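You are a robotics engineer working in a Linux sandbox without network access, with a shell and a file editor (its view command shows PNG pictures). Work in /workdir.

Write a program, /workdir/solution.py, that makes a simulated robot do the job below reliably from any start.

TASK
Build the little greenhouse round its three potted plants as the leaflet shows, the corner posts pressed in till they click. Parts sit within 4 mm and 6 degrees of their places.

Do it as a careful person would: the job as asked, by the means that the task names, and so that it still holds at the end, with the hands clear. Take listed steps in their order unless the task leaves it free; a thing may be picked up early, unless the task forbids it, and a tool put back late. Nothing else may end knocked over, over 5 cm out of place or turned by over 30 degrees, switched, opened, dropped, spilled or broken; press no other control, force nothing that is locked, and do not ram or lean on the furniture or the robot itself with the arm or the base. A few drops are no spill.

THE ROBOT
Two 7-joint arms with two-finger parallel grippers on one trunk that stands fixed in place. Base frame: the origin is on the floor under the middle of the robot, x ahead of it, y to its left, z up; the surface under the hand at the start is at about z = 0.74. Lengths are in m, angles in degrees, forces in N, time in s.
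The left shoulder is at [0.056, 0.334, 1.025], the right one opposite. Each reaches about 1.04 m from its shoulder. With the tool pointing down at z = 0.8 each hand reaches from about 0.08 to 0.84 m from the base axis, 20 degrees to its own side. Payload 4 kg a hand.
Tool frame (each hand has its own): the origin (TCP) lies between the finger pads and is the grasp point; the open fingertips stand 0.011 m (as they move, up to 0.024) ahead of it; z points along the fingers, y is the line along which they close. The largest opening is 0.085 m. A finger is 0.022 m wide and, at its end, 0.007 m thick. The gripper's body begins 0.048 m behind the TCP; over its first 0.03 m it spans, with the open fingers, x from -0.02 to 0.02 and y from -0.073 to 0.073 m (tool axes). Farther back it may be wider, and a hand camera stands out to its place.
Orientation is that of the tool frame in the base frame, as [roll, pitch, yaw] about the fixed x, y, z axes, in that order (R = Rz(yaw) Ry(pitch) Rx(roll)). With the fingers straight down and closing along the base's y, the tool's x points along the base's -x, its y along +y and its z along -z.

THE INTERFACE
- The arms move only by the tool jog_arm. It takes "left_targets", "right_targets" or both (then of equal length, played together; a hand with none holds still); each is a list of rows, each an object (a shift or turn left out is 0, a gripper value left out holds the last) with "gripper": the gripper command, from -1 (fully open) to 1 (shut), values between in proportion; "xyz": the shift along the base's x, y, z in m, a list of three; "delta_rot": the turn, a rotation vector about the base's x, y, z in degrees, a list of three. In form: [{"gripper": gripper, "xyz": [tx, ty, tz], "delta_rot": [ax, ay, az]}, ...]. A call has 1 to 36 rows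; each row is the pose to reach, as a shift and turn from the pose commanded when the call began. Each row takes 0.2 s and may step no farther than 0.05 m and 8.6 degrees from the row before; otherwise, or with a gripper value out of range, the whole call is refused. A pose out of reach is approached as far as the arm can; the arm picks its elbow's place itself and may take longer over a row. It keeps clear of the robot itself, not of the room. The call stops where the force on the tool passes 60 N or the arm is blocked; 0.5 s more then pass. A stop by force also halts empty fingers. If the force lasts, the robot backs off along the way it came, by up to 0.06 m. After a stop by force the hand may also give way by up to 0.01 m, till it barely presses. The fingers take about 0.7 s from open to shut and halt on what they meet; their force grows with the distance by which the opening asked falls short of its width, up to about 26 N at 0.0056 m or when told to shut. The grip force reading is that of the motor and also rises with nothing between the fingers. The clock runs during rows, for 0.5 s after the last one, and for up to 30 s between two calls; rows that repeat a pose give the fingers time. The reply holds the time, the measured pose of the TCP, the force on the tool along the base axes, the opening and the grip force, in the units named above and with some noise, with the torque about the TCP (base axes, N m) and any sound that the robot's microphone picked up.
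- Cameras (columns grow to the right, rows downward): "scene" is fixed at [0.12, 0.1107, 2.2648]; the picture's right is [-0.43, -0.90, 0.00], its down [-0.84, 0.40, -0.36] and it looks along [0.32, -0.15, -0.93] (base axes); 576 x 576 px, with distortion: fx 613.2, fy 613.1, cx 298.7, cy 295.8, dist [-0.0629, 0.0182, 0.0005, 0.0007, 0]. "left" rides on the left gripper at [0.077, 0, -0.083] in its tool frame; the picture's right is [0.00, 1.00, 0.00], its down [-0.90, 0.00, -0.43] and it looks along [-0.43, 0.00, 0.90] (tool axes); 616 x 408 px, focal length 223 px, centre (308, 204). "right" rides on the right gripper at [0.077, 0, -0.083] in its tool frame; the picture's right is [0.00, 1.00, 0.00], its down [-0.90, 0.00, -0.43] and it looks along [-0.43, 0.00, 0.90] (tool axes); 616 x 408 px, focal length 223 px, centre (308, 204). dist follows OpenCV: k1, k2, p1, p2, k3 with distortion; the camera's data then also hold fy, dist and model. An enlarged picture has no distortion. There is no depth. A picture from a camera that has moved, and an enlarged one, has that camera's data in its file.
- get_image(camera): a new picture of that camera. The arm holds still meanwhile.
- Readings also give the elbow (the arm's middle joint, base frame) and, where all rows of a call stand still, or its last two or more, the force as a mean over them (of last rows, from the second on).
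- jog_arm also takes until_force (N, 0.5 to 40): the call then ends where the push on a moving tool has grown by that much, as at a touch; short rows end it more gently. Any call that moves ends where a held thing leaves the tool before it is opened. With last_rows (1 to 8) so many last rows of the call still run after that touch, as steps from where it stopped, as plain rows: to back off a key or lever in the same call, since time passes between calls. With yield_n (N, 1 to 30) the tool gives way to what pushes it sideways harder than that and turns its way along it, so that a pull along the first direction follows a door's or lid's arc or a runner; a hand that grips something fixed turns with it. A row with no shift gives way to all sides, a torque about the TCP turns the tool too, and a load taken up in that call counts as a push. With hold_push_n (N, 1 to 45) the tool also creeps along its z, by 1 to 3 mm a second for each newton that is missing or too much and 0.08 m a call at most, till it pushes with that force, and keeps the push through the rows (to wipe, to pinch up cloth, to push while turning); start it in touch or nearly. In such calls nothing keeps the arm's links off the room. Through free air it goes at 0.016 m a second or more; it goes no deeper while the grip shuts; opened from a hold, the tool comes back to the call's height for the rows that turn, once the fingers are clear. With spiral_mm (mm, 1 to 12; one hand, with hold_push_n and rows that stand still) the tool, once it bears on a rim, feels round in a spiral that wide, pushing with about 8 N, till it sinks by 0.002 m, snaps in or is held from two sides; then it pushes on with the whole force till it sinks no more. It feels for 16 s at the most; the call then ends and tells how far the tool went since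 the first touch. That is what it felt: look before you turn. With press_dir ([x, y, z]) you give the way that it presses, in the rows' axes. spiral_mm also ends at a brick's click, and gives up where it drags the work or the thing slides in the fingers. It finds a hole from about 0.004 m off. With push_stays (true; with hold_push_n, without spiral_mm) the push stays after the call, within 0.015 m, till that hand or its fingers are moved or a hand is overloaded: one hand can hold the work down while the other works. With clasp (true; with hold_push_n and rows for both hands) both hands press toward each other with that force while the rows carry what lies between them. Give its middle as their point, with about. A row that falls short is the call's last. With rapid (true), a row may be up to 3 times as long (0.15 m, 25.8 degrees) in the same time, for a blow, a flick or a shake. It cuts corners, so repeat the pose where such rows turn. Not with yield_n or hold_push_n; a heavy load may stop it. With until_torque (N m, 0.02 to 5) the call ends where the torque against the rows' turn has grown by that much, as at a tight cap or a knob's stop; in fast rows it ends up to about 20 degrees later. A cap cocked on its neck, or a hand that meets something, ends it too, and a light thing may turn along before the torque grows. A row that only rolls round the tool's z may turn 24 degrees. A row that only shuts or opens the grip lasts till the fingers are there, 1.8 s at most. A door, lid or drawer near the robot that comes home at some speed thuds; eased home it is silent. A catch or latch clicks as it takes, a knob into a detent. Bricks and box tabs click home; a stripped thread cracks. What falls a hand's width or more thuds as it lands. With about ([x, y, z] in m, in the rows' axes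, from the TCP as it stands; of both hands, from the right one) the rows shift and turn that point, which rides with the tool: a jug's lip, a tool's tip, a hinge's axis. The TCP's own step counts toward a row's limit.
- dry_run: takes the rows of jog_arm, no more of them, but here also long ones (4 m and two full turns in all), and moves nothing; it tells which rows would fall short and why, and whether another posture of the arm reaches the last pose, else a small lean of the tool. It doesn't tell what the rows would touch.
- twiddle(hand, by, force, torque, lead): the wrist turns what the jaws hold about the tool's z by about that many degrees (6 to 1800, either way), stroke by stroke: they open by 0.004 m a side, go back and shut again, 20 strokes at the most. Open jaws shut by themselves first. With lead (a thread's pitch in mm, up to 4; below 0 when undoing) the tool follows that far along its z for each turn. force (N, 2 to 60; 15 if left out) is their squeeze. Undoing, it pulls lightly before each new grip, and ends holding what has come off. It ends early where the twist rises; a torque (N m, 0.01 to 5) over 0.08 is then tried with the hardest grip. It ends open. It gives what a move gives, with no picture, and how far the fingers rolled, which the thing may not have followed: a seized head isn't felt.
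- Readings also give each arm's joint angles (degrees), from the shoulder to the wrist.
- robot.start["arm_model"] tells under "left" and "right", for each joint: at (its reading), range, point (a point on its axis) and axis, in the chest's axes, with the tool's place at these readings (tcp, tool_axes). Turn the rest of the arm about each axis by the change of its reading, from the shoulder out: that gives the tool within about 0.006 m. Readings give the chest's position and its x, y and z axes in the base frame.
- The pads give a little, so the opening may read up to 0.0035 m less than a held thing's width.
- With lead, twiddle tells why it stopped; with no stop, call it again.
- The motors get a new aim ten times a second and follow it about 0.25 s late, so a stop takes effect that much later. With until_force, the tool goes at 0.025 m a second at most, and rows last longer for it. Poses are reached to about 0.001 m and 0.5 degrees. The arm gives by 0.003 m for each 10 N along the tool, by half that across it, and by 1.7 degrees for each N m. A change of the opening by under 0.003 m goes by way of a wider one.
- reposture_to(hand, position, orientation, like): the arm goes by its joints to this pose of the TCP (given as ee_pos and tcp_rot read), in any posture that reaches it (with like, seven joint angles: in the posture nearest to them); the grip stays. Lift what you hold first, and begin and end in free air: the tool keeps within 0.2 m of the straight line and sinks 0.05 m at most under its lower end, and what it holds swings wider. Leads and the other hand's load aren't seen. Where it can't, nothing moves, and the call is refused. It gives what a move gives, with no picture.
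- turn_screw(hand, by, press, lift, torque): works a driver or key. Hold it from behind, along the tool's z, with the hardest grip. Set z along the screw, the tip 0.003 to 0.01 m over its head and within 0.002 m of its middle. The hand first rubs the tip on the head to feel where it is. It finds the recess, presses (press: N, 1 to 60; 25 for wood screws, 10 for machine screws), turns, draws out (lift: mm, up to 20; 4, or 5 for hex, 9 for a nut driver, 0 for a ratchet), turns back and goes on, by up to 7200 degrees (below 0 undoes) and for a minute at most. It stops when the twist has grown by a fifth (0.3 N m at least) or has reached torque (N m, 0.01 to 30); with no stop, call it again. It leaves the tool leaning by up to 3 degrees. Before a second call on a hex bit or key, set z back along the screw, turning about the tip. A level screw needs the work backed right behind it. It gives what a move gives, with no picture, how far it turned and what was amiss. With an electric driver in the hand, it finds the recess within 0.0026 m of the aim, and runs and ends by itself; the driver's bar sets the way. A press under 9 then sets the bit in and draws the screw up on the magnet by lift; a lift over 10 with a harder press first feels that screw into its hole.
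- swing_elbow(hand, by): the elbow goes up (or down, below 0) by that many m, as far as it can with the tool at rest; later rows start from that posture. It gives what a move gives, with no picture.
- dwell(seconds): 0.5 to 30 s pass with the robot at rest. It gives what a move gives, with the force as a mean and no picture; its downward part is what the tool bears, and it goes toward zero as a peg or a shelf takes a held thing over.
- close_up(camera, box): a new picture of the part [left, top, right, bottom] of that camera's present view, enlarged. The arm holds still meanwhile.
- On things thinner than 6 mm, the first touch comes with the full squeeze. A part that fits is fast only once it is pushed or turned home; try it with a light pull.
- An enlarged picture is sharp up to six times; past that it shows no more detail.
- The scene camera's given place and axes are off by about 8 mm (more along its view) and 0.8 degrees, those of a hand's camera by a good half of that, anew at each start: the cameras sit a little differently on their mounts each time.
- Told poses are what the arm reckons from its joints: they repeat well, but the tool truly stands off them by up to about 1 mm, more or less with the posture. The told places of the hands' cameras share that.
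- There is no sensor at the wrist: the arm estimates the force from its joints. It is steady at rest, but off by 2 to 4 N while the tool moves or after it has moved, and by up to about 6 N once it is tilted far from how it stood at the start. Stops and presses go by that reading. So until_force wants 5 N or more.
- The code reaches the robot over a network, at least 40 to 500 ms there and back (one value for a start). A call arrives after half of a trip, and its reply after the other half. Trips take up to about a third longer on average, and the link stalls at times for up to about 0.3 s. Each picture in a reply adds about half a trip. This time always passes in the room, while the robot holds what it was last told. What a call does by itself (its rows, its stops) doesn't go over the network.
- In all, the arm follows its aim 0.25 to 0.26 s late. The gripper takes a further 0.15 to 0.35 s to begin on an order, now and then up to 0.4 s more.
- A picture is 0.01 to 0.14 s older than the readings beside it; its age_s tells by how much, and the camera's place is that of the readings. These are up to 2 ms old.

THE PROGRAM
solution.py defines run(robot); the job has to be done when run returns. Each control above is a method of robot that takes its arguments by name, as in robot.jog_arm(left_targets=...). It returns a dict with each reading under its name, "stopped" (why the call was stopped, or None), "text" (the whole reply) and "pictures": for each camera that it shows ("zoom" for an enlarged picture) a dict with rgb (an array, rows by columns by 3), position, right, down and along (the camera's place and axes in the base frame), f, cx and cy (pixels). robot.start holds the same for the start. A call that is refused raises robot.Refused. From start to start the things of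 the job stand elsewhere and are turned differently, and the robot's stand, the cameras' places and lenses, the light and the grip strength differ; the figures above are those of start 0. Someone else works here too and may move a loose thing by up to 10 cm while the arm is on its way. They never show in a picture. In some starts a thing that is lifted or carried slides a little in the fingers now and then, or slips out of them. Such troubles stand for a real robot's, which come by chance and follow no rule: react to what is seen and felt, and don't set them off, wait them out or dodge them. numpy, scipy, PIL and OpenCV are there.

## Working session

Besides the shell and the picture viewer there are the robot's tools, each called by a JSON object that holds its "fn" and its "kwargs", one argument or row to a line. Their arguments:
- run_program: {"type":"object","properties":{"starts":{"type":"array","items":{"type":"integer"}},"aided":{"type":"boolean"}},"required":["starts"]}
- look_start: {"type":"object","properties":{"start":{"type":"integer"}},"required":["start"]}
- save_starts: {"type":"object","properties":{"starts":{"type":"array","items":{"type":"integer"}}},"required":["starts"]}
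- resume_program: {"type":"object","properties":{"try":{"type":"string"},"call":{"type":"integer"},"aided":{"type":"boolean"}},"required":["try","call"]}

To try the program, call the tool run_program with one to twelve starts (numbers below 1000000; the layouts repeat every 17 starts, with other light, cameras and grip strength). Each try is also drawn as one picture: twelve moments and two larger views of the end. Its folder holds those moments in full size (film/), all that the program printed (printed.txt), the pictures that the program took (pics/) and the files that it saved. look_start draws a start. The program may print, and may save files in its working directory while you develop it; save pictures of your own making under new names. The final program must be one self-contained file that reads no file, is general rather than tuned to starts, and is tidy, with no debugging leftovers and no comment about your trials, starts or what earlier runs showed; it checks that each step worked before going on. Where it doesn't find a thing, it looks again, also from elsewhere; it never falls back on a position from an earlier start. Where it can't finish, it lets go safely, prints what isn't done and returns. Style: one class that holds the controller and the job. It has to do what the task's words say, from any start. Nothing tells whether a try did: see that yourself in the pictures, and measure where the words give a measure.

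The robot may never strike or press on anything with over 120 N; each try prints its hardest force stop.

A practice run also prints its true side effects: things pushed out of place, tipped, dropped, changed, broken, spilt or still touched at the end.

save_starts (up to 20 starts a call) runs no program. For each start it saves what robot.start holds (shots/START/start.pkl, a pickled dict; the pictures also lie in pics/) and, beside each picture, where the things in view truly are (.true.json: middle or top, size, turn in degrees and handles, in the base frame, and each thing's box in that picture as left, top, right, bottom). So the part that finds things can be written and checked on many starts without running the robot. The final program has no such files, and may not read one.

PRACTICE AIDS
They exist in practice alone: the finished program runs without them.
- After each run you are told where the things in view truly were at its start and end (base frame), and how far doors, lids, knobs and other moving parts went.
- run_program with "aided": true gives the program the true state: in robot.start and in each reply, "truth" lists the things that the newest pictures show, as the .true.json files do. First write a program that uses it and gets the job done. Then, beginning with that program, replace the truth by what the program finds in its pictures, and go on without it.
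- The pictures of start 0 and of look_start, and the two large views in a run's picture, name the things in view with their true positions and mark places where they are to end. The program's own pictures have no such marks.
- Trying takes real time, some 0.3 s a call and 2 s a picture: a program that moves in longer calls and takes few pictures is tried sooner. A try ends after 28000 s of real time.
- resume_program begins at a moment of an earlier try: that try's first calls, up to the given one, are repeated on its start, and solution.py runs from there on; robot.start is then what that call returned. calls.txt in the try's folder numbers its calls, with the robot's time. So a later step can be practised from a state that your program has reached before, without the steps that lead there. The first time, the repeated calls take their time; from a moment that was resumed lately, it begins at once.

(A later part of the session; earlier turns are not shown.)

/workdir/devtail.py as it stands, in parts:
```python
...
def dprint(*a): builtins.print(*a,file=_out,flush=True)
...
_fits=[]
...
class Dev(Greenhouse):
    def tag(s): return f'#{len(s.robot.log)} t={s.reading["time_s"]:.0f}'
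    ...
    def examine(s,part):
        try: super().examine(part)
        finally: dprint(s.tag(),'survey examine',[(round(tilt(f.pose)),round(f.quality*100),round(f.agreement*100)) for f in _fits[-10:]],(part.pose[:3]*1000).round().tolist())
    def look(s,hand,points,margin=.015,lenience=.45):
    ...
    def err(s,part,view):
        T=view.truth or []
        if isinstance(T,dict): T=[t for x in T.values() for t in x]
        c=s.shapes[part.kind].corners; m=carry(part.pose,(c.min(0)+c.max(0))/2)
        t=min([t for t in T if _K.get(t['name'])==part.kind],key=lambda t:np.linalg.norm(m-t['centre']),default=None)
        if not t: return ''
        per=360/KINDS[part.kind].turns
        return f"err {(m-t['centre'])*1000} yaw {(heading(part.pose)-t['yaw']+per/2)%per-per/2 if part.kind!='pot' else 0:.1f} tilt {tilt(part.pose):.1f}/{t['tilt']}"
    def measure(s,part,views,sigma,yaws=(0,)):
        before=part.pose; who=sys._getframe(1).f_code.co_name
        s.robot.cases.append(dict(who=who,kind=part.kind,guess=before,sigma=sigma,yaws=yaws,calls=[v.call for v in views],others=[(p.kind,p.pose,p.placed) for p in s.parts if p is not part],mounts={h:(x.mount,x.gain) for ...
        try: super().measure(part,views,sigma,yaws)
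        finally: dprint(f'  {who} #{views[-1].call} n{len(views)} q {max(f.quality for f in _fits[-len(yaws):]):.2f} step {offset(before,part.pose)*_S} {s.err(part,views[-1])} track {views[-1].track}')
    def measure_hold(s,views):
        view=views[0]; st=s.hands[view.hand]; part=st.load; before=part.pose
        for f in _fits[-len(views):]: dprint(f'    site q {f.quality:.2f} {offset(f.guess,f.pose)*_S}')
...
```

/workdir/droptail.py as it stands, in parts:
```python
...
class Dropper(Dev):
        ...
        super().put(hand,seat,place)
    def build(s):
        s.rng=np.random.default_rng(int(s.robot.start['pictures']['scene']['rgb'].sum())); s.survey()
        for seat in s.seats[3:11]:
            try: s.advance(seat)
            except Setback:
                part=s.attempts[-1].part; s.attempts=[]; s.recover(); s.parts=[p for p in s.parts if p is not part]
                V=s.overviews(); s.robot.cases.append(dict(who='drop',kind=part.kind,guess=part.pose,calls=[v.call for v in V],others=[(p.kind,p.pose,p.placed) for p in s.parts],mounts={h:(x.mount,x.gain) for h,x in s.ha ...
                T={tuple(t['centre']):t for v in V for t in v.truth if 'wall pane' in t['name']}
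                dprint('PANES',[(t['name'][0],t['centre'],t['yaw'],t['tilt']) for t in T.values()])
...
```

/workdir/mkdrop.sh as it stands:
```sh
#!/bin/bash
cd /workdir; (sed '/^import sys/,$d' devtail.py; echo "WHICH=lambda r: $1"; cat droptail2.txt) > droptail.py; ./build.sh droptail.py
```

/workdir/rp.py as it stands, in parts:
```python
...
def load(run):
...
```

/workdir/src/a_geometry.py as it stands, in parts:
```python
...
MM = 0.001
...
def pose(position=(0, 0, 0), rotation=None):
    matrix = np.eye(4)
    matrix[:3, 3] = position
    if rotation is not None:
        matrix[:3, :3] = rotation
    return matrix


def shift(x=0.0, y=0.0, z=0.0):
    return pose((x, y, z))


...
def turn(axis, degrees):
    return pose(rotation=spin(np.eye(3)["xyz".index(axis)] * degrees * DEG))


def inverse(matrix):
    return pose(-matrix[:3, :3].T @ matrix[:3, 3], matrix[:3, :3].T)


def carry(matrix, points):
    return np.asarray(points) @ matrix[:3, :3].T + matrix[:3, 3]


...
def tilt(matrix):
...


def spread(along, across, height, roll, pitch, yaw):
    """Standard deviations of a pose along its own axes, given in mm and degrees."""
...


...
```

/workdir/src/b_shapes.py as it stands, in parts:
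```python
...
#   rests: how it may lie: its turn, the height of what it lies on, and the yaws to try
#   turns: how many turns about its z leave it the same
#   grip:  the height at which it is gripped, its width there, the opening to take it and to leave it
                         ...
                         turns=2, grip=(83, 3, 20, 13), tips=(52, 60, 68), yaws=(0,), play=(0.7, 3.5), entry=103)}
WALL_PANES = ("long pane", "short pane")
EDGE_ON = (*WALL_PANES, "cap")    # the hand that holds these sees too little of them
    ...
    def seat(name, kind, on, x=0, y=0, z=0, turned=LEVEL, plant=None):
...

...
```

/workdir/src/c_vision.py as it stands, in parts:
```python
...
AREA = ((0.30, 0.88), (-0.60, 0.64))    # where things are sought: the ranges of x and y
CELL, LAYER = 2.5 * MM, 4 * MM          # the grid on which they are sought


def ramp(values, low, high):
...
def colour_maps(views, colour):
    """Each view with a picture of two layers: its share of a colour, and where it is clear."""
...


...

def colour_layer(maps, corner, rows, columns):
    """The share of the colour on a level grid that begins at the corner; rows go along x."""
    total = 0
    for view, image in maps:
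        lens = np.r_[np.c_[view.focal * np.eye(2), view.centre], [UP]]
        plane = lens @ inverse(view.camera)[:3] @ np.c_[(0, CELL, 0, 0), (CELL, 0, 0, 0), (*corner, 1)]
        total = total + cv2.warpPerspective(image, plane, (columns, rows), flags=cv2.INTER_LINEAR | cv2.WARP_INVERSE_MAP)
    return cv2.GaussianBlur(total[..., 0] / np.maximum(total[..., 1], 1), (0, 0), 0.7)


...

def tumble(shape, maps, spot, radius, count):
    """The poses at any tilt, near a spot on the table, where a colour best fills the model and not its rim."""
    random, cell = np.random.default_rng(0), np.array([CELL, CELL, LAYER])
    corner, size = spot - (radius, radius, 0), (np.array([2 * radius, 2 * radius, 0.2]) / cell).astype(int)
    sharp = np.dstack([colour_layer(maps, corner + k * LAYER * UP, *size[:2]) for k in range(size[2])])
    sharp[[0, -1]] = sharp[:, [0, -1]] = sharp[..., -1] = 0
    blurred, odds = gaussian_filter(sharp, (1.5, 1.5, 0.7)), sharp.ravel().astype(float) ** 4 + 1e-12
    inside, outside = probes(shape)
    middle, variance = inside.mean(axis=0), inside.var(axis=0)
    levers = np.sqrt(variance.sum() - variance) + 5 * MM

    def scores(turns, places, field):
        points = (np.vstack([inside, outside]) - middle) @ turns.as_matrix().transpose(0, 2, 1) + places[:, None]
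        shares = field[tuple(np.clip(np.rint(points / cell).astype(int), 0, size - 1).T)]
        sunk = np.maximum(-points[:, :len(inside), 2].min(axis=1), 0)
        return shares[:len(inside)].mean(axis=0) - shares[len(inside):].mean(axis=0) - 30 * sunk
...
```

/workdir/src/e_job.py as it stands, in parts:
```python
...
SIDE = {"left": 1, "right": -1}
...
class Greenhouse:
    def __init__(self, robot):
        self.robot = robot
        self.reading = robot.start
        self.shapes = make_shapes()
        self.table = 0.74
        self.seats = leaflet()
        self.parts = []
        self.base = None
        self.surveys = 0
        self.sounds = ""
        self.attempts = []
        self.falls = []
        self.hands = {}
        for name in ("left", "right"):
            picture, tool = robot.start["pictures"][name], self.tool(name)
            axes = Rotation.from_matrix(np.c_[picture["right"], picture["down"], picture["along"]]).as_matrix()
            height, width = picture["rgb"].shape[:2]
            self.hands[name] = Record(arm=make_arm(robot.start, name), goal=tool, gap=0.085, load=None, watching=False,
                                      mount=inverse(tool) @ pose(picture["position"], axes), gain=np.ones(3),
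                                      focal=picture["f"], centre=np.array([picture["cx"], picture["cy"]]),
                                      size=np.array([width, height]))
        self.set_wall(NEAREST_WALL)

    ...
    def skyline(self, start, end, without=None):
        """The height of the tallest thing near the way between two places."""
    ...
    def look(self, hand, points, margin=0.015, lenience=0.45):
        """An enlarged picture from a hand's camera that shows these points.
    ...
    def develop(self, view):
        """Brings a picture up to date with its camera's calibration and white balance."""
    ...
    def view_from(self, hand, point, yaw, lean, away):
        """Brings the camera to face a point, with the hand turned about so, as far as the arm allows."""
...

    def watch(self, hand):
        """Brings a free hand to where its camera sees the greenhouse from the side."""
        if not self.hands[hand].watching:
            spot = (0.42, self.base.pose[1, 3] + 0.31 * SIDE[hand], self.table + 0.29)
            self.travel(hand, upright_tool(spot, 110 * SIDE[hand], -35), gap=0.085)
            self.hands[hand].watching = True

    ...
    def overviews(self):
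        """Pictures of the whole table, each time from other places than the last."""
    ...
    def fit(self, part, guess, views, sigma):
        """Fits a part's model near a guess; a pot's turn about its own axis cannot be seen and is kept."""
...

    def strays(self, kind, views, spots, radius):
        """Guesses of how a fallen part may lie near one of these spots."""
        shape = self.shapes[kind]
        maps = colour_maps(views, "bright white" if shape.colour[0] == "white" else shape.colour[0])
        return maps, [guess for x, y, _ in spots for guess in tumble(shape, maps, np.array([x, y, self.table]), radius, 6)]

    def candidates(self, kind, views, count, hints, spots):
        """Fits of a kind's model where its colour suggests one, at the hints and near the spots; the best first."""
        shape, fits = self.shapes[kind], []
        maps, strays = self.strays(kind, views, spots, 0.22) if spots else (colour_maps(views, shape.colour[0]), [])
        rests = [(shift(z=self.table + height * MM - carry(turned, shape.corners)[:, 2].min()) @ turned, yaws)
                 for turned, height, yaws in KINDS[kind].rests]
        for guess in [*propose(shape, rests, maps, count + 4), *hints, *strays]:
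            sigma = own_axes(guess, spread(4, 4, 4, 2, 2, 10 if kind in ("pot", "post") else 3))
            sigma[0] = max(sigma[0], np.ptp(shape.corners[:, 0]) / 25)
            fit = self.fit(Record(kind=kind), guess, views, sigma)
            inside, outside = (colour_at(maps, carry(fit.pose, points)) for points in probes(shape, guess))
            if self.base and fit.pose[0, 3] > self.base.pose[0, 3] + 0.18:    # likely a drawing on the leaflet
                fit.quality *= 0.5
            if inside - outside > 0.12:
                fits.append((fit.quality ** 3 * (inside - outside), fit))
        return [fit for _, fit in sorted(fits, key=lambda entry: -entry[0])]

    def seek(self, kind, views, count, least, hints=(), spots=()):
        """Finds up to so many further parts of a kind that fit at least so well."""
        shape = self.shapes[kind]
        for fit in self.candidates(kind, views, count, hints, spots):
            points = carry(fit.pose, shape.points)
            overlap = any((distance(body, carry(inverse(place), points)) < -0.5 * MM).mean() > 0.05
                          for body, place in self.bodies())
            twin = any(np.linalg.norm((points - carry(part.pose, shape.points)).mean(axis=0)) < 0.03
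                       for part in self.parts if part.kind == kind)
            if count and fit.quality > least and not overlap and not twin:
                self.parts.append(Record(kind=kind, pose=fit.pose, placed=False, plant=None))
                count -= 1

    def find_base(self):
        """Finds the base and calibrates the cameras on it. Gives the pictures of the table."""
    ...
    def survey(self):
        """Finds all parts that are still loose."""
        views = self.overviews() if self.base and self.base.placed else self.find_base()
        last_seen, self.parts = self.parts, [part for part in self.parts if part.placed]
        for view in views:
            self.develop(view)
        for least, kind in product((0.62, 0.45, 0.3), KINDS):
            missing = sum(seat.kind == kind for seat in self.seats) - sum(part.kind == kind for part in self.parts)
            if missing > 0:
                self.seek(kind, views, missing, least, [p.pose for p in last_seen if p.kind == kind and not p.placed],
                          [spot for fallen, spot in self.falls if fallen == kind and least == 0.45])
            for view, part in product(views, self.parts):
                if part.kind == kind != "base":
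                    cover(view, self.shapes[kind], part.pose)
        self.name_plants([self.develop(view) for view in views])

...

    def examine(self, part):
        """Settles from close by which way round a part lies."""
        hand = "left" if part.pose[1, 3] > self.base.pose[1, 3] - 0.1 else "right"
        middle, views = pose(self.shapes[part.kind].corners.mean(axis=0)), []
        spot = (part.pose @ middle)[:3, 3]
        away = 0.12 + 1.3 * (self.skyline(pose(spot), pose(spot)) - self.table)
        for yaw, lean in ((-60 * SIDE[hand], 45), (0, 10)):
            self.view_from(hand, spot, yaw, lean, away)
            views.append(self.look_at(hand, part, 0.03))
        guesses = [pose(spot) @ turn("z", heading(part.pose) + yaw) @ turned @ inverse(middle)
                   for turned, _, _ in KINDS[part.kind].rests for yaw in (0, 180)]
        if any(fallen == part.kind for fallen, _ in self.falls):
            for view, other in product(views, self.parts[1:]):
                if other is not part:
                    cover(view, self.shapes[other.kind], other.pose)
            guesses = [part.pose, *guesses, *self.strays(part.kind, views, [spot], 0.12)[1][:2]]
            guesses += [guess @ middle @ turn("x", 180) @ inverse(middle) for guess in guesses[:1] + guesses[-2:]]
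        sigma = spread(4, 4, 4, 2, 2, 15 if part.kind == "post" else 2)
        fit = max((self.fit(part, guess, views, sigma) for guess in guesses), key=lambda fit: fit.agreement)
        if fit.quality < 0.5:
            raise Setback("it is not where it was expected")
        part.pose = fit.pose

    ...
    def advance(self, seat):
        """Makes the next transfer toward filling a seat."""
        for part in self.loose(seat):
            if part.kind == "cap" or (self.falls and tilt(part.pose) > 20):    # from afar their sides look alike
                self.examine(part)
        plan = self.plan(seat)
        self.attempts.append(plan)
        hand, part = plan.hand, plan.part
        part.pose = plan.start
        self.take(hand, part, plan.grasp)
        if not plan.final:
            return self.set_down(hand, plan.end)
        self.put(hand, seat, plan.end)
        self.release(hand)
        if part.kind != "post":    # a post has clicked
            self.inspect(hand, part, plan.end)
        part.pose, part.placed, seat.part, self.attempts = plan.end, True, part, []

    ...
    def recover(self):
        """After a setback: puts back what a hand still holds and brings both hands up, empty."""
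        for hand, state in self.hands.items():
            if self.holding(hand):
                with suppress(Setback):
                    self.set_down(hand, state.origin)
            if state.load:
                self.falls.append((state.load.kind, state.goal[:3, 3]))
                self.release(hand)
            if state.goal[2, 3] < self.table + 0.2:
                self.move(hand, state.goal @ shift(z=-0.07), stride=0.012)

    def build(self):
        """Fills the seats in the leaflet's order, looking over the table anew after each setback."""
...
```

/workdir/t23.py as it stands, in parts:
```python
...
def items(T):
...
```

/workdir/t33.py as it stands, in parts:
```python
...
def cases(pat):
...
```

View /workdir/v/a.png

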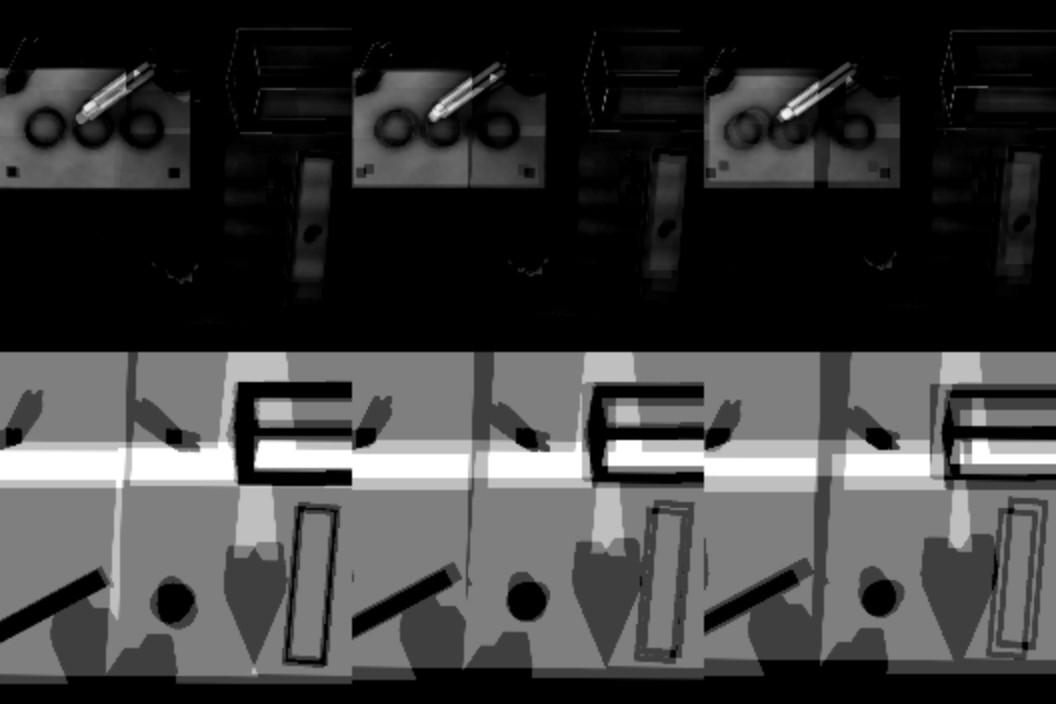

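```bash
cd /workdir && python3 - <<'E'
def rep(old,new):
    global s
    assert s.count(old)==1,(s.count(old),old)
    s=s.replace(old,new)
s=open('src/c_vision.py').read()
rep('''def colour_layer(maps, corner, rows, columns):
    """The share of the colour on a level grid that begins at the corner; rows go along x."""''','''def colour_layer(maps, corner, rows, columns, witnesses=1):
    """The share of the colour on a level grid that begins at the corner; rows go along x.

    It counts for less where fewer pictures than witnesses show the place.
    """''')
rep("np.maximum(total[..., 1], 1), (0, 0), 0.7)","np.maximum(total[..., 1], witnesses), (0, 0), 0.7)")
rep("*size[:2]) for k in range(size[2])])","*size[:2], 3) for k in range(size[2])])")
rep('''    blurred, odds = gaussian_filter(sharp, (1.5, 1.5, 0.7)), sharp.ravel().astype(float) ** 4 + 1e-12
''','''    blurred = gaussian_filter(sharp, (1.5, 1.5, 0.7))
    odds = np.maximum(sharp - gaussian_filter(sharp, (5, 5, 0)), 1e-3).ravel().astype(float) ** 4
''')
rep('def tumble(shape, maps, spot, radius, count):','def tumble(shape, maps, spot, count):')
rep("spot - (radius, radius, 0), (np.array([2 * radius, 2 * radius, 0.2]) / cell).astype(int)","spot - (STRAY, STRAY, 0), (np.array([2 * STRAY, 2 * STRAY, 0.2]) / cell).astype(int)")
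rep('''CELL, LAYER = 2.5 * MM, 4 * MM          # the grid on which they are sought
''','''CELL, LAYER = 2.5 * MM, 4 * MM          # the grid on which they are sought
STRAY = 0.24                            # how far round the spot where it fell a part is sought at any tilt
''')
open('src/c_vision.py','w').write(s)
s=open('src/e_job.py').read()
rep("self.falls = []","self.fall = None")
old=s[s.index('    def strays(self'):s.index("        rests = [(shift(z=self.table")]
rep(old,'''    def candidates(self, kind, views, count, hints, fallen):
        """Fits of a kind's model wherever its colour suggests one, and at the hints; the best first."""
        shape, fits = self.shapes[kind], []
        maps = colour_maps(views, "bright white" if fallen and shape.colour[0] == "white" else shape.colour[0])
        strays = tumble(shape, maps, self.fall.spot, 6) if fallen else []
''')
rep("hints=(), spots=()):","hints=(), fallen=False):")
rep("count, hints, spots):","count, hints, fallen):")
old=s[s.index('        views = self.overviews() if self.base and'):s.index("            for view, part in product(views, self.parts):")]
rep(old,'''        views = self.overviews() if self.base and self.base.placed else self.find_base()
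        fallen = self.fall and any(seat.kind == self.fall.kind and not seat.part for seat in self.seats) and self.fall.kind
        if fallen:
            views += self.look_round(self.fall.spot, self.fall.spot[None], 0.17, 0.38, 0)
        last_seen, self.parts = self.parts, [part for part in self.parts if part.placed]
        for view in views:
            self.develop(view)
        for (rank, least), kind in product(enumerate((0.62, 0.45, 0.3)), KINDS):
            missing = sum(seat.kind == kind for seat in self.seats) - sum(part.kind == kind for part in self.parts)
            hints = [part.pose for part in last_seen if part.kind == kind and not part.placed]
            if missing > 0:
                self.seek(kind, views, missing, least + 0.1 * (kind == fallen), hints, kind == fallen and rank > 0)
''')
rep('''    def watch(self, hand):''','''    def look_round(self, spot, points, margin, away, lenience):
        """Pictures of these points from three sides of a spot."""
        hand, views = "left" if spot[1] > self.base.pose[1, 3] - 0.1 else "right", []
        for yaw, lean in ((0, 50), (-70, 50), (-70, 0)):
            self.view_from(hand, spot, yaw * SIDE[hand], lean, away)
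            views.append(self.look(hand, points, margin, lenience))
        return views

    def watch(self, hand):''')
old=s[s.index('    def examine(self, part):'):s.index("        fit = max((self.fit(part, guess, views, sigma)")]
rep(old,'''    def examine(self, part):
        """Settles from close by which way round a part lies."""
        corners = self.shapes[part.kind].corners
        middle = pose((corners.min(axis=0) + corners.max(axis=0)) / 2)
        spot = pose((part.pose @ middle)[:3, 3])
        away = 0.12 + 1.3 * (self.skyline(spot, spot) - self.table)
        views = self.look_round(spot[:3, 3], carry(part.pose, corners), 0.03, away, 0.45)
        guesses = [part.pose @ middle @ turn(*other) @ inverse(middle) for other in [("x", 0), *KINDS[part.kind].alike]]
        sigma = spread(4, 4, 4, 3, 3, 15 if part.kind == "post" else 3)
''')
rep('(self.falls and tilt(part.pose) > 20)','(self.fall and tilt(part.pose) > 20)')
rep("self.falls.append((state.load.kind, state.goal[:3, 3]))","self.fall = Record(kind=state.load.kind, spot=np.r_[state.goal[:2, 3], self.table])")
open('src/e_job.py','w').write(s)
s=open('src/b_shapes.py').read()
old=s[s.index('#   turns: how many'):s.index('WALL_PANES = ')]
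rep(old,'''#   alike: turns about its middle after which it looks much the same from afar
#   turns: how many turns about its z leave it the same
#   grip:  the height at which it is gripped, its width there, the opening to take it and to leave it
#   tips:  how low the fingertips may go on it, the best first
#   yaws:  where the hand's camera may stand, seen from its x
#   play:  by how much it may have shifted and swung between the fingers, apart from sliding down
#   entry: the height over its seat from which it may touch
LEVEL = pose()
KINDS = {
    "base": Record(rests=[(LEVEL, 0, range(-180, 0, 5))], turns=2),
    "frame": Record(rests=[(LEVEL, 7, range(0, 180, 4))], alike=[],
                    turns=2, grip=(36, 14, 34, 30), tips=(14, 26), yaws=(0,), play=(1.5, 2), entry=8),
    "post": Record(rests=[*((LEVEL, 11, [yaw]) for yaw in (0, 30, 60)), (turn("y", 90), 4, range(0, 360, 10))],
                   alike=[("z", 45), ("x", 180), ("y", 180)],
                   turns=4, grip=(72, 18, 36, 32), tips=(56, 65), yaws=(0,), play=(1.5, 2), entry=14),
    "pot": Record(rests=[(LEVEL, 4, [0]), (turn("y", 80.3), 4, range(0, 360, 20))], alike=[],
                  turns=12, grip=(37.7, 46, 66, 60), tips=(14, 24), yaws=(0,), play=(1.5, 2), entry=10),
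    "roof pane": Record(rests=[(LEVEL, 4, range(0, 180, 3)), (LEVEL, 14, range(0, 180, 3))], alike=[("x", 180)],
                        turns=2, grip=(14, 14, 32, 28), tips=(5,), yaws=(90, 60, 120), play=(1.5, 2), entry=10),
    "cap": Record(rests=[(LEVEL, 5, range(0, 180, 3)), (turn("x", 49), 4, range(0, 360, 3))],
                  alike=[("x", roll) for roll in (-98, -49, 49, 98)],
                  turns=2, grip=(13, 8, 17, 17), tips=(5, 8), yaws=(0,), play=(3, 3.5), entry=12),
    "long pane": Record(rests=[(LEVEL, 9, range(0, 180, 3))], alike=[],
                        turns=2, grip=(83, 3, 20, 13), tips=(52, 60, 68), yaws=(0,), play=(0.7, 3.5), entry=103),
    "short pane": Record(rests=[(LEVEL, 9, range(0, 180, 5))], alike=[("y", 90)],
                         turns=2, grip=(83, 3, 20, 13), tips=(52, 60, 68), yaws=(0,), play=(0.7, 3.5), entry=103)}
''')
open('src/b_shapes.py','w').write(s)
s=open('droptail2.txt').read()
old=s[s.index('    def overviews(s):'):s.index('    def build(s):')]
rep(old,'''    def overviews(s):
        s.V=super().overviews(); return s.V
    def look_round(s,spot,points,margin,away,lenience):
        V=super().look_round(spot,points,margin,away,lenience)
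        if not lenience: s.robot.cases.append(dict(who='drop',kind=s.fall.kind,guess=pose(spot),fall=s.fall,calls=[v.call for v in s.V+V],others=[(p.kind,p.pose,p.placed) for p in s.parts],mounts={h:(x.mount,x.gain) for h,x in s.hands.items()}))
        return V
''')
open('droptail2.txt','w').write(s)
s=open('devtail.py').read()
rep('''        try: super().examine(part)
        finally: dprint(s.tag(),'survey examine',[(round(tilt(f.pose)),round(f.quality*100),round(f.agreement*100)) for f in _fits[-10:]],(part.pose[:3]*1000).round().tolist())''','''        before=part.pose
        try: super().examine(part)
        finally:
            n=len(s.robot.log); V=[i+1 for i in range(n) if s.robot.log[i][0]=='close_up'][-3:]
            s.robot.cases.append(dict(who='examine',kind=part.kind,guess=before,calls=V,others=[(p.kind,p.pose,p.placed) for p in s.parts if p is not part],mounts={h:(x.mount,x.gain) for h,x in s.hands.items()}))
            dprint(s.tag(),'survey examine',part.kind,[(round(tilt(f.pose)),round(f.quality*100),round(f.agreement*100)) for f in _fits[-1-len(KINDS[part.kind].alike):]],s.err(part,Record(truth=[t for i in V for t in s.robot.log[i-1][2].get('truth') or []])))''')
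open('devtail.py','w').write(s)
E
sed -n '/def examine/,/def beside/p' src/e_job.py; ./mkdrop.sh "[int(r.integers(3)),3,4,5,6]"; python3 t9.py 10 13 | cut -c1-250
```

```text
    def examine(self, part):
        """Settles from close by which way round a part lies."""
        corners = self.shapes[part.kind].corners
        middle = pose((corners.min(axis=0) + corners.max(axis=0)) / 2)
        spot = pose((part.pose @ middle)[:3, 3])
        away = 0.12 + 1.3 * (self.skyline(spot, spot) - self.table)
        views = self.look_round(spot[:3, 3], carry(part.pose, corners), 0.03, away, 0.45)
        guesses = [part.pose @ middle @ turn(*other) @ inverse(middle) for other in [("x", 0), *KINDS[part.kind].alike]]
        sigma = spread(4, 4, 4, 3, 3, 15 if part.kind == "post" else 3)
        fit = max((self.fit(part, guess, views, sigma) for guess in guesses), key=lambda fit: fit.agreement)
        if fit.quality < 0.5:
            raise Setback("it is not where it was expected")
        part.pose = fit.pose

    def beside(self, hand, tool):
10 [0.625 0.085] 31s potted ruby houseleek R8(90) y-88>-43 t11>11 STAGE [0.454 0.004 0.757]; potted ruby houseleek R6(45) y-42>0 t35>45; near roof pane R2(22) y-28>-28 t22>22 STAGE [0.475 0.035 0.74 ]; ridge cap L7(12) y-72>-90 t49>12;
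13 [0.575 0.035] 4s 
```

{"fn": "run_program", "kwargs": {
  "starts": [200,201,202,203,205,207],
  "aided": true
}}

```text
start 200: the program ran to its end; ended at 1054 s after 474 calls; force stops 1, the hardest at 60 N; side effects: none; picture: runs/016_start200/film.png
truly, at the start (base frame, m): potted ruby houseleek middle [0.395, -0.374, 0.782], turned 140.0 degrees; potted white ghost plant middle [0.425, -0.068, 0.774], turned -116.0 degrees; potted golden sedum middle [0.492, -0.408, 0.774], turned -2.0 degrees; long wall pane middle [0.579, 0.33, 0.795], turned -90.0 degrees; long wall pane middle [0.629, 0.33, 0.795], turned -90.0 degrees; short wall pane middle [0.529, 0.4, 0.795], turned -90.0 degrees; short wall pane middle [0.529, 0.26, 0.795], turned -90.0 degrees; roof frame middle [0.635, -0.255, 0.771], turned -90.0 degrees; roof pane middle [0.465, 0.33, 0.766], turned -90.0 degrees; roof pane middle [0.441, -0.236, 0.758], turned 175.0 degrees; ridge cap middle [0.403, 0.106, 0.754], turned -62.0 degrees; corner post middle [0.683, 0.42, 0.809], turned -90.0 degrees; corner post middle [0.683, 0.36, 0.809], turned -90.0 degrees; corner post middle [0.683, 0.3, 0.809], turned -90.0 degrees; corner post middle [0.683, 0.24, 0.809], turned -90.0 degrees; greenhouse pane board middle [0.545, 0.33, 0.755], turned -90.0 degrees
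truly, at the end (base frame, m): potted ruby houseleek middle [0.575, 0.095, 0.795], turned -130.0 degrees; potted white ghost plant middle [0.576, 0.035, 0.796], turned -56.0 degrees; potted golden sedum middle [0.576, -0.026, 0.796], turned 106.0 degrees; long wall pane middle [0.579, 0.33, 0.795], turned -90.0 degrees; long wall pane middle [0.629, 0.33, 0.795], turned -90.0 degrees; short wall pane middle [0.529, 0.4, 0.795], turned -90.0 degrees; short wall pane middle [0.529, 0.26, 0.795], turned -90.0 degrees; roof frame middle [0.635, -0.255, 0.771], turned -90.0 degrees; roof pane middle [0.465, 0.33, 0.766], turned -90.0 degrees; roof pane middle [0.441, -0.236, 0.758], turned 175.0 degrees; ridge cap middle [0.403, 0.106, 0.754], turned -62.0 degrees; corner post middle [0.719, 0.427, 0.766], turned 0.0 degrees; corner post middle [0.716, 0.36, 0.767], turned -90.0 degrees; corner post middle [0.63, -0.065, 0.806], turned -90.0 degrees; corner post middle [0.745, 0.239, 0.749], turned -153.0 degrees; greenhouse roof board middle [0.545, -0.255, 0.748], turned -90.0 degrees
potted golden sedum ok 1
far right post LOST 5

start 201: the program ran to its end; ended at 1383 s after 810 calls; force stops 1, the hardest at 60 N; side effects: house pot gold broken; picture: runs/016_start201/film.png
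truly, at the start (base frame, m): potted ruby houseleek middle [0.466, -0.379, 0.773], turned -62.0 degrees; potted white ghost plant middle [0.449, 0.205, 0.774], turned 138.0 degrees; potted golden sedum middle [0.483, 0.075, 0.774], turned -26.0 degrees; long wall pane middle [0.629, 0.43, 0.795], turned -90.0 degrees; long wall pane middle [0.679, 0.43, 0.795], turned -90.0 degrees; short wall pane middle [0.579, 0.5, 0.795], turned -90.0 degrees; short wall pane middle [0.579, 0.36, 0.795], turned -90.0 degrees; roof frame middle [0.758, -0.207, 0.771], turned -161.0 degrees; roof pane middle [0.515, 0.43, 0.766], turned -90.0 degrees; roof pane middle [0.516, -0.076, 0.764], turned 171.0 degrees; ridge cap middle [0.452, 0.43, 0.765], turned -90.0 degrees; corner post middle [0.733, 0.52, 0.809], turned -90.0 degrees; corner post middle [0.733, 0.46, 0.809], turned -90.0 degrees; corner post middle [0.733, 0.4, 0.809], turned -90.0 degrees; corner post middle [0.733, 0.34, 0.809], turned -90.0 degrees; greenhouse roof board middle [0.607, -0.143, 0.748], turned -91.0 degrees
truly, at the end (base frame, m): potted ruby houseleek middle [0.622, 0.196, 0.795], turned 29.0 degrees; potted white ghost plant middle [0.623, 0.136, 0.796], turned 20.0 degrees; potted golden sedum middle [5.767, -13.041, -59.998], turned -15.0 degrees; long wall pane middle [0.629, 0.43, 0.795], turned -90.0 degrees; long wall pane middle [0.679, 0.43, 0.795], turned -90.0 degrees; short wall pane middle [0.579, 0.5, 0.795], turned -90.0 degrees; short wall pane middle [0.579, 0.36, 0.795], turned -90.0 degrees; roof frame middle [0.758, -0.207, 0.771], turned -161.0 degrees; roof pane middle [0.515, 0.43, 0.766], turned -90.0 degrees; roof pane middle [0.516, -0.076, 0.764], turned 171.0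 degrees; ridge cap middle [0.452, 0.43, 0.765], turned -90.0 degrees; corner post middle [0.68, 0.037, 0.806], turned -89.0 degrees; corner post middle [0.677, 0.237, 0.806], turned -88.0 degrees; corner post middle [0.711, 0.168, 0.749], turned -5.0 degrees; corner post middle [0.57, 0.035, 0.806], turned -90.0 degrees; slate base middle [0.623, 0.136, 0.756], turned -89.0 degrees
potted golden sedum LOST 5
far right post ok 1
far left post ok 1
near right post ok 1
near left post LOST 5

start 202: the program ran to its end; ended at 901 s after 463 calls; force stops 0; side effects: none; picture: runs/016_start202/film.png
truly, at the start (base frame, m): potted ruby houseleek middle [0.524, -0.389, 0.773], turned 114.0 degrees; potted white ghost plant middle [0.464, 0.127, 0.774], turned 85.0 degrees; potted golden sedum middle [0.541, -0.289, 0.783], turned -114.0 degrees; long wall pane middle [0.679, 0.38, 0.795], turned -90.0 degrees; long wall pane middle [0.729, 0.38, 0.795], turned -90.0 degrees; short wall pane middle [0.629, 0.45, 0.795], turned -90.0 degrees; short wall pane middle [0.629, 0.31, 0.795], turned -90.0 degrees; roof frame middle [0.735, -0.205, 0.771], turned -90.0 degrees; roof pane middle [0.565, 0.38, 0.766], turned -90.0 degrees; roof pane middle [0.619, -0.278, 0.766], turned 93.0 degrees; ridge cap middle [0.502, 0.38, 0.765], turned -90.0 degrees; corner post middle [0.783, 0.47, 0.809], turned -90.0 degrees; corner post middle [0.783, 0.41, 0.809], turned -90.0 degrees; corner post middle [0.783, 0.35, 0.809], turned -90.0 degrees; corner post middle [0.783, 0.29, 0.809], turned -90.0 degrees; greenhouse roof board middle [0.645, -0.205, 0.748], turned -90.0 degrees
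truly, at the end (base frame, m): potted ruby houseleek middle [0.675, 0.145, 0.795], turned -157.0 degrees; potted white ghost plant middle [0.675, 0.085, 0.796], turned 116.0 degrees; potted golden sedum middle [0.674, 0.025, 0.796], turned -24.0 degrees; long wall pane middle [0.679, 0.38, 0.795], turned -90.0 degrees; long wall pane middle [0.729, 0.38, 0.795], turned -90.0 degrees; short wall pane middle [0.629, 0.45, 0.795], turned -90.0 degrees; short wall pane middle [0.629, 0.31, 0.795], turned -90.0 degrees; roof frame middle [0.735, -0.205, 0.771], turned -90.0 degrees; roof pane middle [0.565, 0.38, 0.766], turned -90.0 degrees; roof pane middle [0.619, -0.278, 0.766], turned 93.0 degrees; ridge cap middle [0.502, 0.38, 0.765], turned -90.0 degrees; corner post middle [0.783, 0.47, 0.809], turned -90.0 degrees; corner post middle [0.752, 0.37, 0.758], turned 1.0 degrees; corner post middle [0.783, 0.349, 0.809], turned -90.0 degrees; corner post middle [0.783, 0.29, 0.809], turned -90.0 degrees; greenhouse pane board middle [0.645, 0.38, 0.755], turned -90.0 degrees
potted white ghost plant ok 1
far right post LOST 5

start 203: the program ran to its end; ended at 1473 s after 812 calls; force stops 0; side effects: none; picture: runs/016_start203/film.png
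truly, at the start (base frame, m): potted ruby houseleek middle [0.539, -0.323, 0.782], turned -170.0 degrees; potted white ghost plant middle [0.509, 0.076, 0.774], turned 127.0 degrees; potted golden sedum middle [0.493, 0.0, 0.774], turned -98.0 degrees; long wall pane middle [0.679, 0.38, 0.795], turned -90.0 degrees; long wall pane middle [0.729, 0.38, 0.795], turned -90.0 degrees; short wall pane middle [0.629, 0.45, 0.795], turned -90.0 degrees; short wall pane middle [0.629, 0.31, 0.795], turned -90.0 degrees; roof frame middle [0.773, -0.233, 0.771], turned -94.0 degrees; roof pane middle [0.565, 0.38, 0.766], turned -90.0 degrees; roof pane middle [0.61, -0.205, 0.766], turned -90.0 degrees; ridge cap middle [0.502, 0.38, 0.765], turned -90.0 degrees; corner post middle [0.783, 0.47, 0.809], turned -90.0 degrees; corner post middle [0.783, 0.41, 0.809], turned -90.0 degrees; corner post middle [0.783, 0.35, 0.809], turned -90.0 degrees; corner post middle [0.783, 0.29, 0.809], turned -90.0 degrees; greenhouse roof board middle [0.645, -0.205, 0.748], turned -90.0 degrees
truly, at the end (base frame, m): potted ruby houseleek middle [0.675, 0.145, 0.795], turned -80.0 degrees; potted white ghost plant middle [0.675, 0.085, 0.796], turned 157.0 degrees; potted golden sedum middle [0.676, 0.025, 0.796], turned -157.0 degrees; long wall pane middle [0.679, 0.38, 0.795], turned -90.0 degrees; long wall pane middle [0.729, 0.38, 0.795], turned -90.0 degrees; short wall pane middle [0.629, 0.45, 0.795], turned -90.0 degrees; short wall pane middle [0.629, 0.31, 0.795], turned -90.0 degrees; roof frame middle [0.773, -0.233, 0.771], turned -94.0 degrees; roof pane middle [0.565, 0.38, 0.766], turned -90.0 degrees; roof pane middle [0.61, -0.205, 0.766], turned -90.0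 degrees; ridge cap middle [0.502, 0.38, 0.765], turned -90.0 degrees; corner post middle [0.851, 0.468, 0.759], turned -90.0 degrees; corner post middle [0.702, -0.081, 0.763], turned -15.0 degrees; corner post middle [0.73, -0.015, 0.806], turned -90.0 degrees; corner post middle [0.73, 0.125, 0.771], turned 114.0 degrees; slate base middle [0.675, 0.085, 0.756], turned -90.0 degrees
potted golden sedum ok 2
far right post ok 2
far left post LOST 5

start 205: the program ran to its end; ended at 1815 s after 922 calls; force stops 0; side effects: none; picture: runs/016_start205/film.png
truly, at the start (base frame, m): potted ruby houseleek middle [0.475, -0.277, 0.782], turned -129.0 degrees; potted white ghost plant middle [0.46, -0.128, 0.762], turned -142.0 degrees; potted golden sedum middle [0.53, -0.454, 0.774], turned -144.0 degrees; long wall pane middle [0.629, 0.28, 0.795], turned -90.0 degrees; long wall pane middle [0.679, 0.28, 0.795], turned -90.0 degrees; short wall pane middle [0.579, 0.35, 0.795], turned -90.0 degrees; short wall pane middle [0.579, 0.21, 0.795], turned -90.0 degrees; roof frame middle [0.694, -0.282, 0.771], turned 93.0 degrees; roof pane middle [0.515, 0.28, 0.766], turned -90.0 degrees; roof pane middle [0.448, -0.466, 0.756], turned 87.0 degrees; ridge cap middle [0.452, 0.28, 0.765], turned -90.0 degrees; corner post middle [0.733, 0.37, 0.809], turned -90.0 degrees; corner post middle [0.733, 0.31, 0.809], turned -90.0 degrees; corner post middle [0.733, 0.25, 0.809], turned -90.0 degrees; corner post middle [0.733, 0.19, 0.809], turned -90.0 degrees; greenhouse roof board middle [0.595, -0.305, 0.748], turned -90.0 degrees
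truly, at the end (base frame, m): potted ruby houseleek middle [0.522, -0.076, 0.762], turned 177.0 degrees; potted white ghost plant middle [0.626, -0.015, 0.796], turned -163.0 degrees; potted golden sedum middle [0.625, -0.075, 0.796], turned -114.0 degrees; long wall pane middle [0.629, 0.28, 0.795], turned -90.0 degrees; long wall pane middle [0.679, 0.28, 0.795], turned -90.0 degrees; short wall pane middle [0.579, 0.35, 0.795], turned -90.0 degrees; short wall pane middle [0.579, 0.21, 0.795], turned -90.0 degrees; roof frame middle [0.694, -0.282, 0.771], turned 93.0 degrees; roof pane middle [0.515, 0.28, 0.766], turned -90.0 degrees; roof pane middle [0.448, -0.466, 0.756], turned 87.0 degrees; ridge cap middle [0.452, 0.28, 0.765], turned -90.0 degrees; corner post middle [0.68, 0.085, 0.806], turned -90.0 degrees; corner post middle [0.709, 0.157, 0.758], turned 93.0 degrees; corner post middle [0.57, -0.115, 0.806], turned 90.0 degrees; corner post middle [0.68, -0.115, 0.806], turned -90.0 degrees; greenhouse leaflet middle [0.932, 0.099, 0.873], turned -106.0 degrees
potted ruby houseleek LOST 5
far right post ok 1
far left post ok 1
near right post ok 1
near left post LOST 5

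start 207: the program ran to its end; ended at 2041 s after 1022 calls; force stops 0; side effects: none; picture: runs/016_start207/film.png
truly, at the start (base frame, m): potted ruby houseleek middle [0.525, -0.358, 0.773], turned -78.0 degrees; potted white ghost plant middle [0.48, 0.029, 0.774], turned -93.0 degrees; potted golden sedum middle [0.443, -0.183, 0.783], turned 104.0 degrees; long wall pane middle [0.629, 0.38, 0.795], turned -90.0 degrees; long wall pane middle [0.679, 0.38, 0.795], turned -90.0 degrees; short wall pane middle [0.579, 0.45, 0.795], turned -90.0 degrees; short wall pane middle [0.579, 0.31, 0.795], turned -90.0 degrees; roof frame middle [0.734, -0.276, 0.771], turned 169.0 degrees; roof pane middle [0.515, 0.38, 0.766], turned -90.0 degrees; roof pane middle [0.56, -0.205, 0.766], turned -90.0 degrees; ridge cap middle [0.451, 0.312, 0.765], turned -98.0 degrees; corner post middle [0.733, 0.47, 0.809], turned -90.0 degrees; corner post middle [0.733, 0.41, 0.809], turned -90.0 degrees; corner post middle [0.733, 0.35, 0.809], turned -90.0 degrees; corner post middle [0.733, 0.29, 0.809], turned -90.0 degrees; greenhouse pane board middle [0.595, 0.38, 0.755], turned -90.0 degrees
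truly, at the end (base frame, m): potted ruby houseleek middle [0.486, -0.187, 0.771], turned 158.0 degrees; potted white ghost plant middle [0.625, 0.085, 0.796], turned -93.0 degrees; potted golden sedum middle [0.625, 0.024, 0.796], turned 43.0 degrees; long wall pane middle [0.629, 0.38, 0.795], turned -90.0 degrees; long wall pane middle [0.679, 0.38, 0.795], turned -90.0 degrees; short wall pane middle [0.579, 0.45, 0.795], turned -90.0 degrees; short wall pane middle [0.579, 0.31, 0.795], turned -90.0 degrees; roof frame middle [0.734, -0.276, 0.771], turned 169.0 degrees; roof pane middle [0.515, 0.38, 0.766], turned -90.0 degrees; roof pane middle [0.562, -0.205, 0.766], turned -90.0 degrees; ridge cap middle [0.451, 0.312, 0.765], turned -98.0 degrees; corner post middle [0.68, 0.185, 0.806], turned -90.0 degrees; corner post middle [0.68, -0.015, 0.806], turned -90.0 degrees; corner post middle [0.57, -0.015, 0.806], turned 180.0 degrees; corner post middle [0.733, 0.289, 0.809], turned -88.0 degrees; slate base middle [0.625, 0.085, 0.756], turned -90.0 degrees
potted ruby houseleek LOST 5
far right post ok 3
far left post ok 1
near right post ok 1
near left post LOST 5
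```

```bash
cd /workdir; ls; ls runs | tail -20; wc -l src/*.py; cat build.sh mkdrop.sh
```

```text
bak
build.sh
cal0.py
cal4_cam.pkl
cal4_tcp.pkl
chk.py
cs.py
devlib.py
devtail.py
droptail.py
droptail2.txt
geo1.py
geo2.py
kin.py
lay.py
mkdrop.sh
mont.py
pic.py
pics
rep.py
rp.py
runs
shots
solution.py
src
start0
t1.py
t10.py
t11.py
t12.py
t13.py
t14.py
t15.py
t16.py
t17.py
t18.py
t19.py
t2.py
t20.py
t21.py
t22.py
t23.py
t24.py
t25.py
t26.py
t27.py
t28.py
t29.py
t3.py
t30.py
t31.py
t32.py
t33.py
t34.py
t35.py
t36.py
t37.py
t38.py
t39.py
t4.py
t40.py
t41.py
t5.py
t6.py
t7.py
t8.py
t9.py
t_body.py
v
vt.py
014_start73
014_start81
015_start101
015_start102
015_start103
015_start104
015_start105
015_start106
015_start107
015_start108
015_start112
015_start115
015_start116
015_start129
016_start200
016_start201
016_start202
016_start203
016_start205
016_start207
  211 src/a_geometry.py
  134 src/b_shapes.py
  298 src/c_vision.py
  105 src/d_arms.py
  716 src/e_job.py
 1464 total
#!/bin/bash
cd /workdir; if [ "$1" = final ]; then cat src/*.py > solution.py; else cat src/*.py ${1:-devtail.py} > solution.py; fi
python3 -c "import ast;ast.parse(open('solution.py').read())"
#!/bin/bash
cd /workdir; (sed '/^import sys/,$d' devtail.py; echo "WHICH=lambda r: $1"; cat droptail2.txt) > droptail.py; ./build.sh droptail.py
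```

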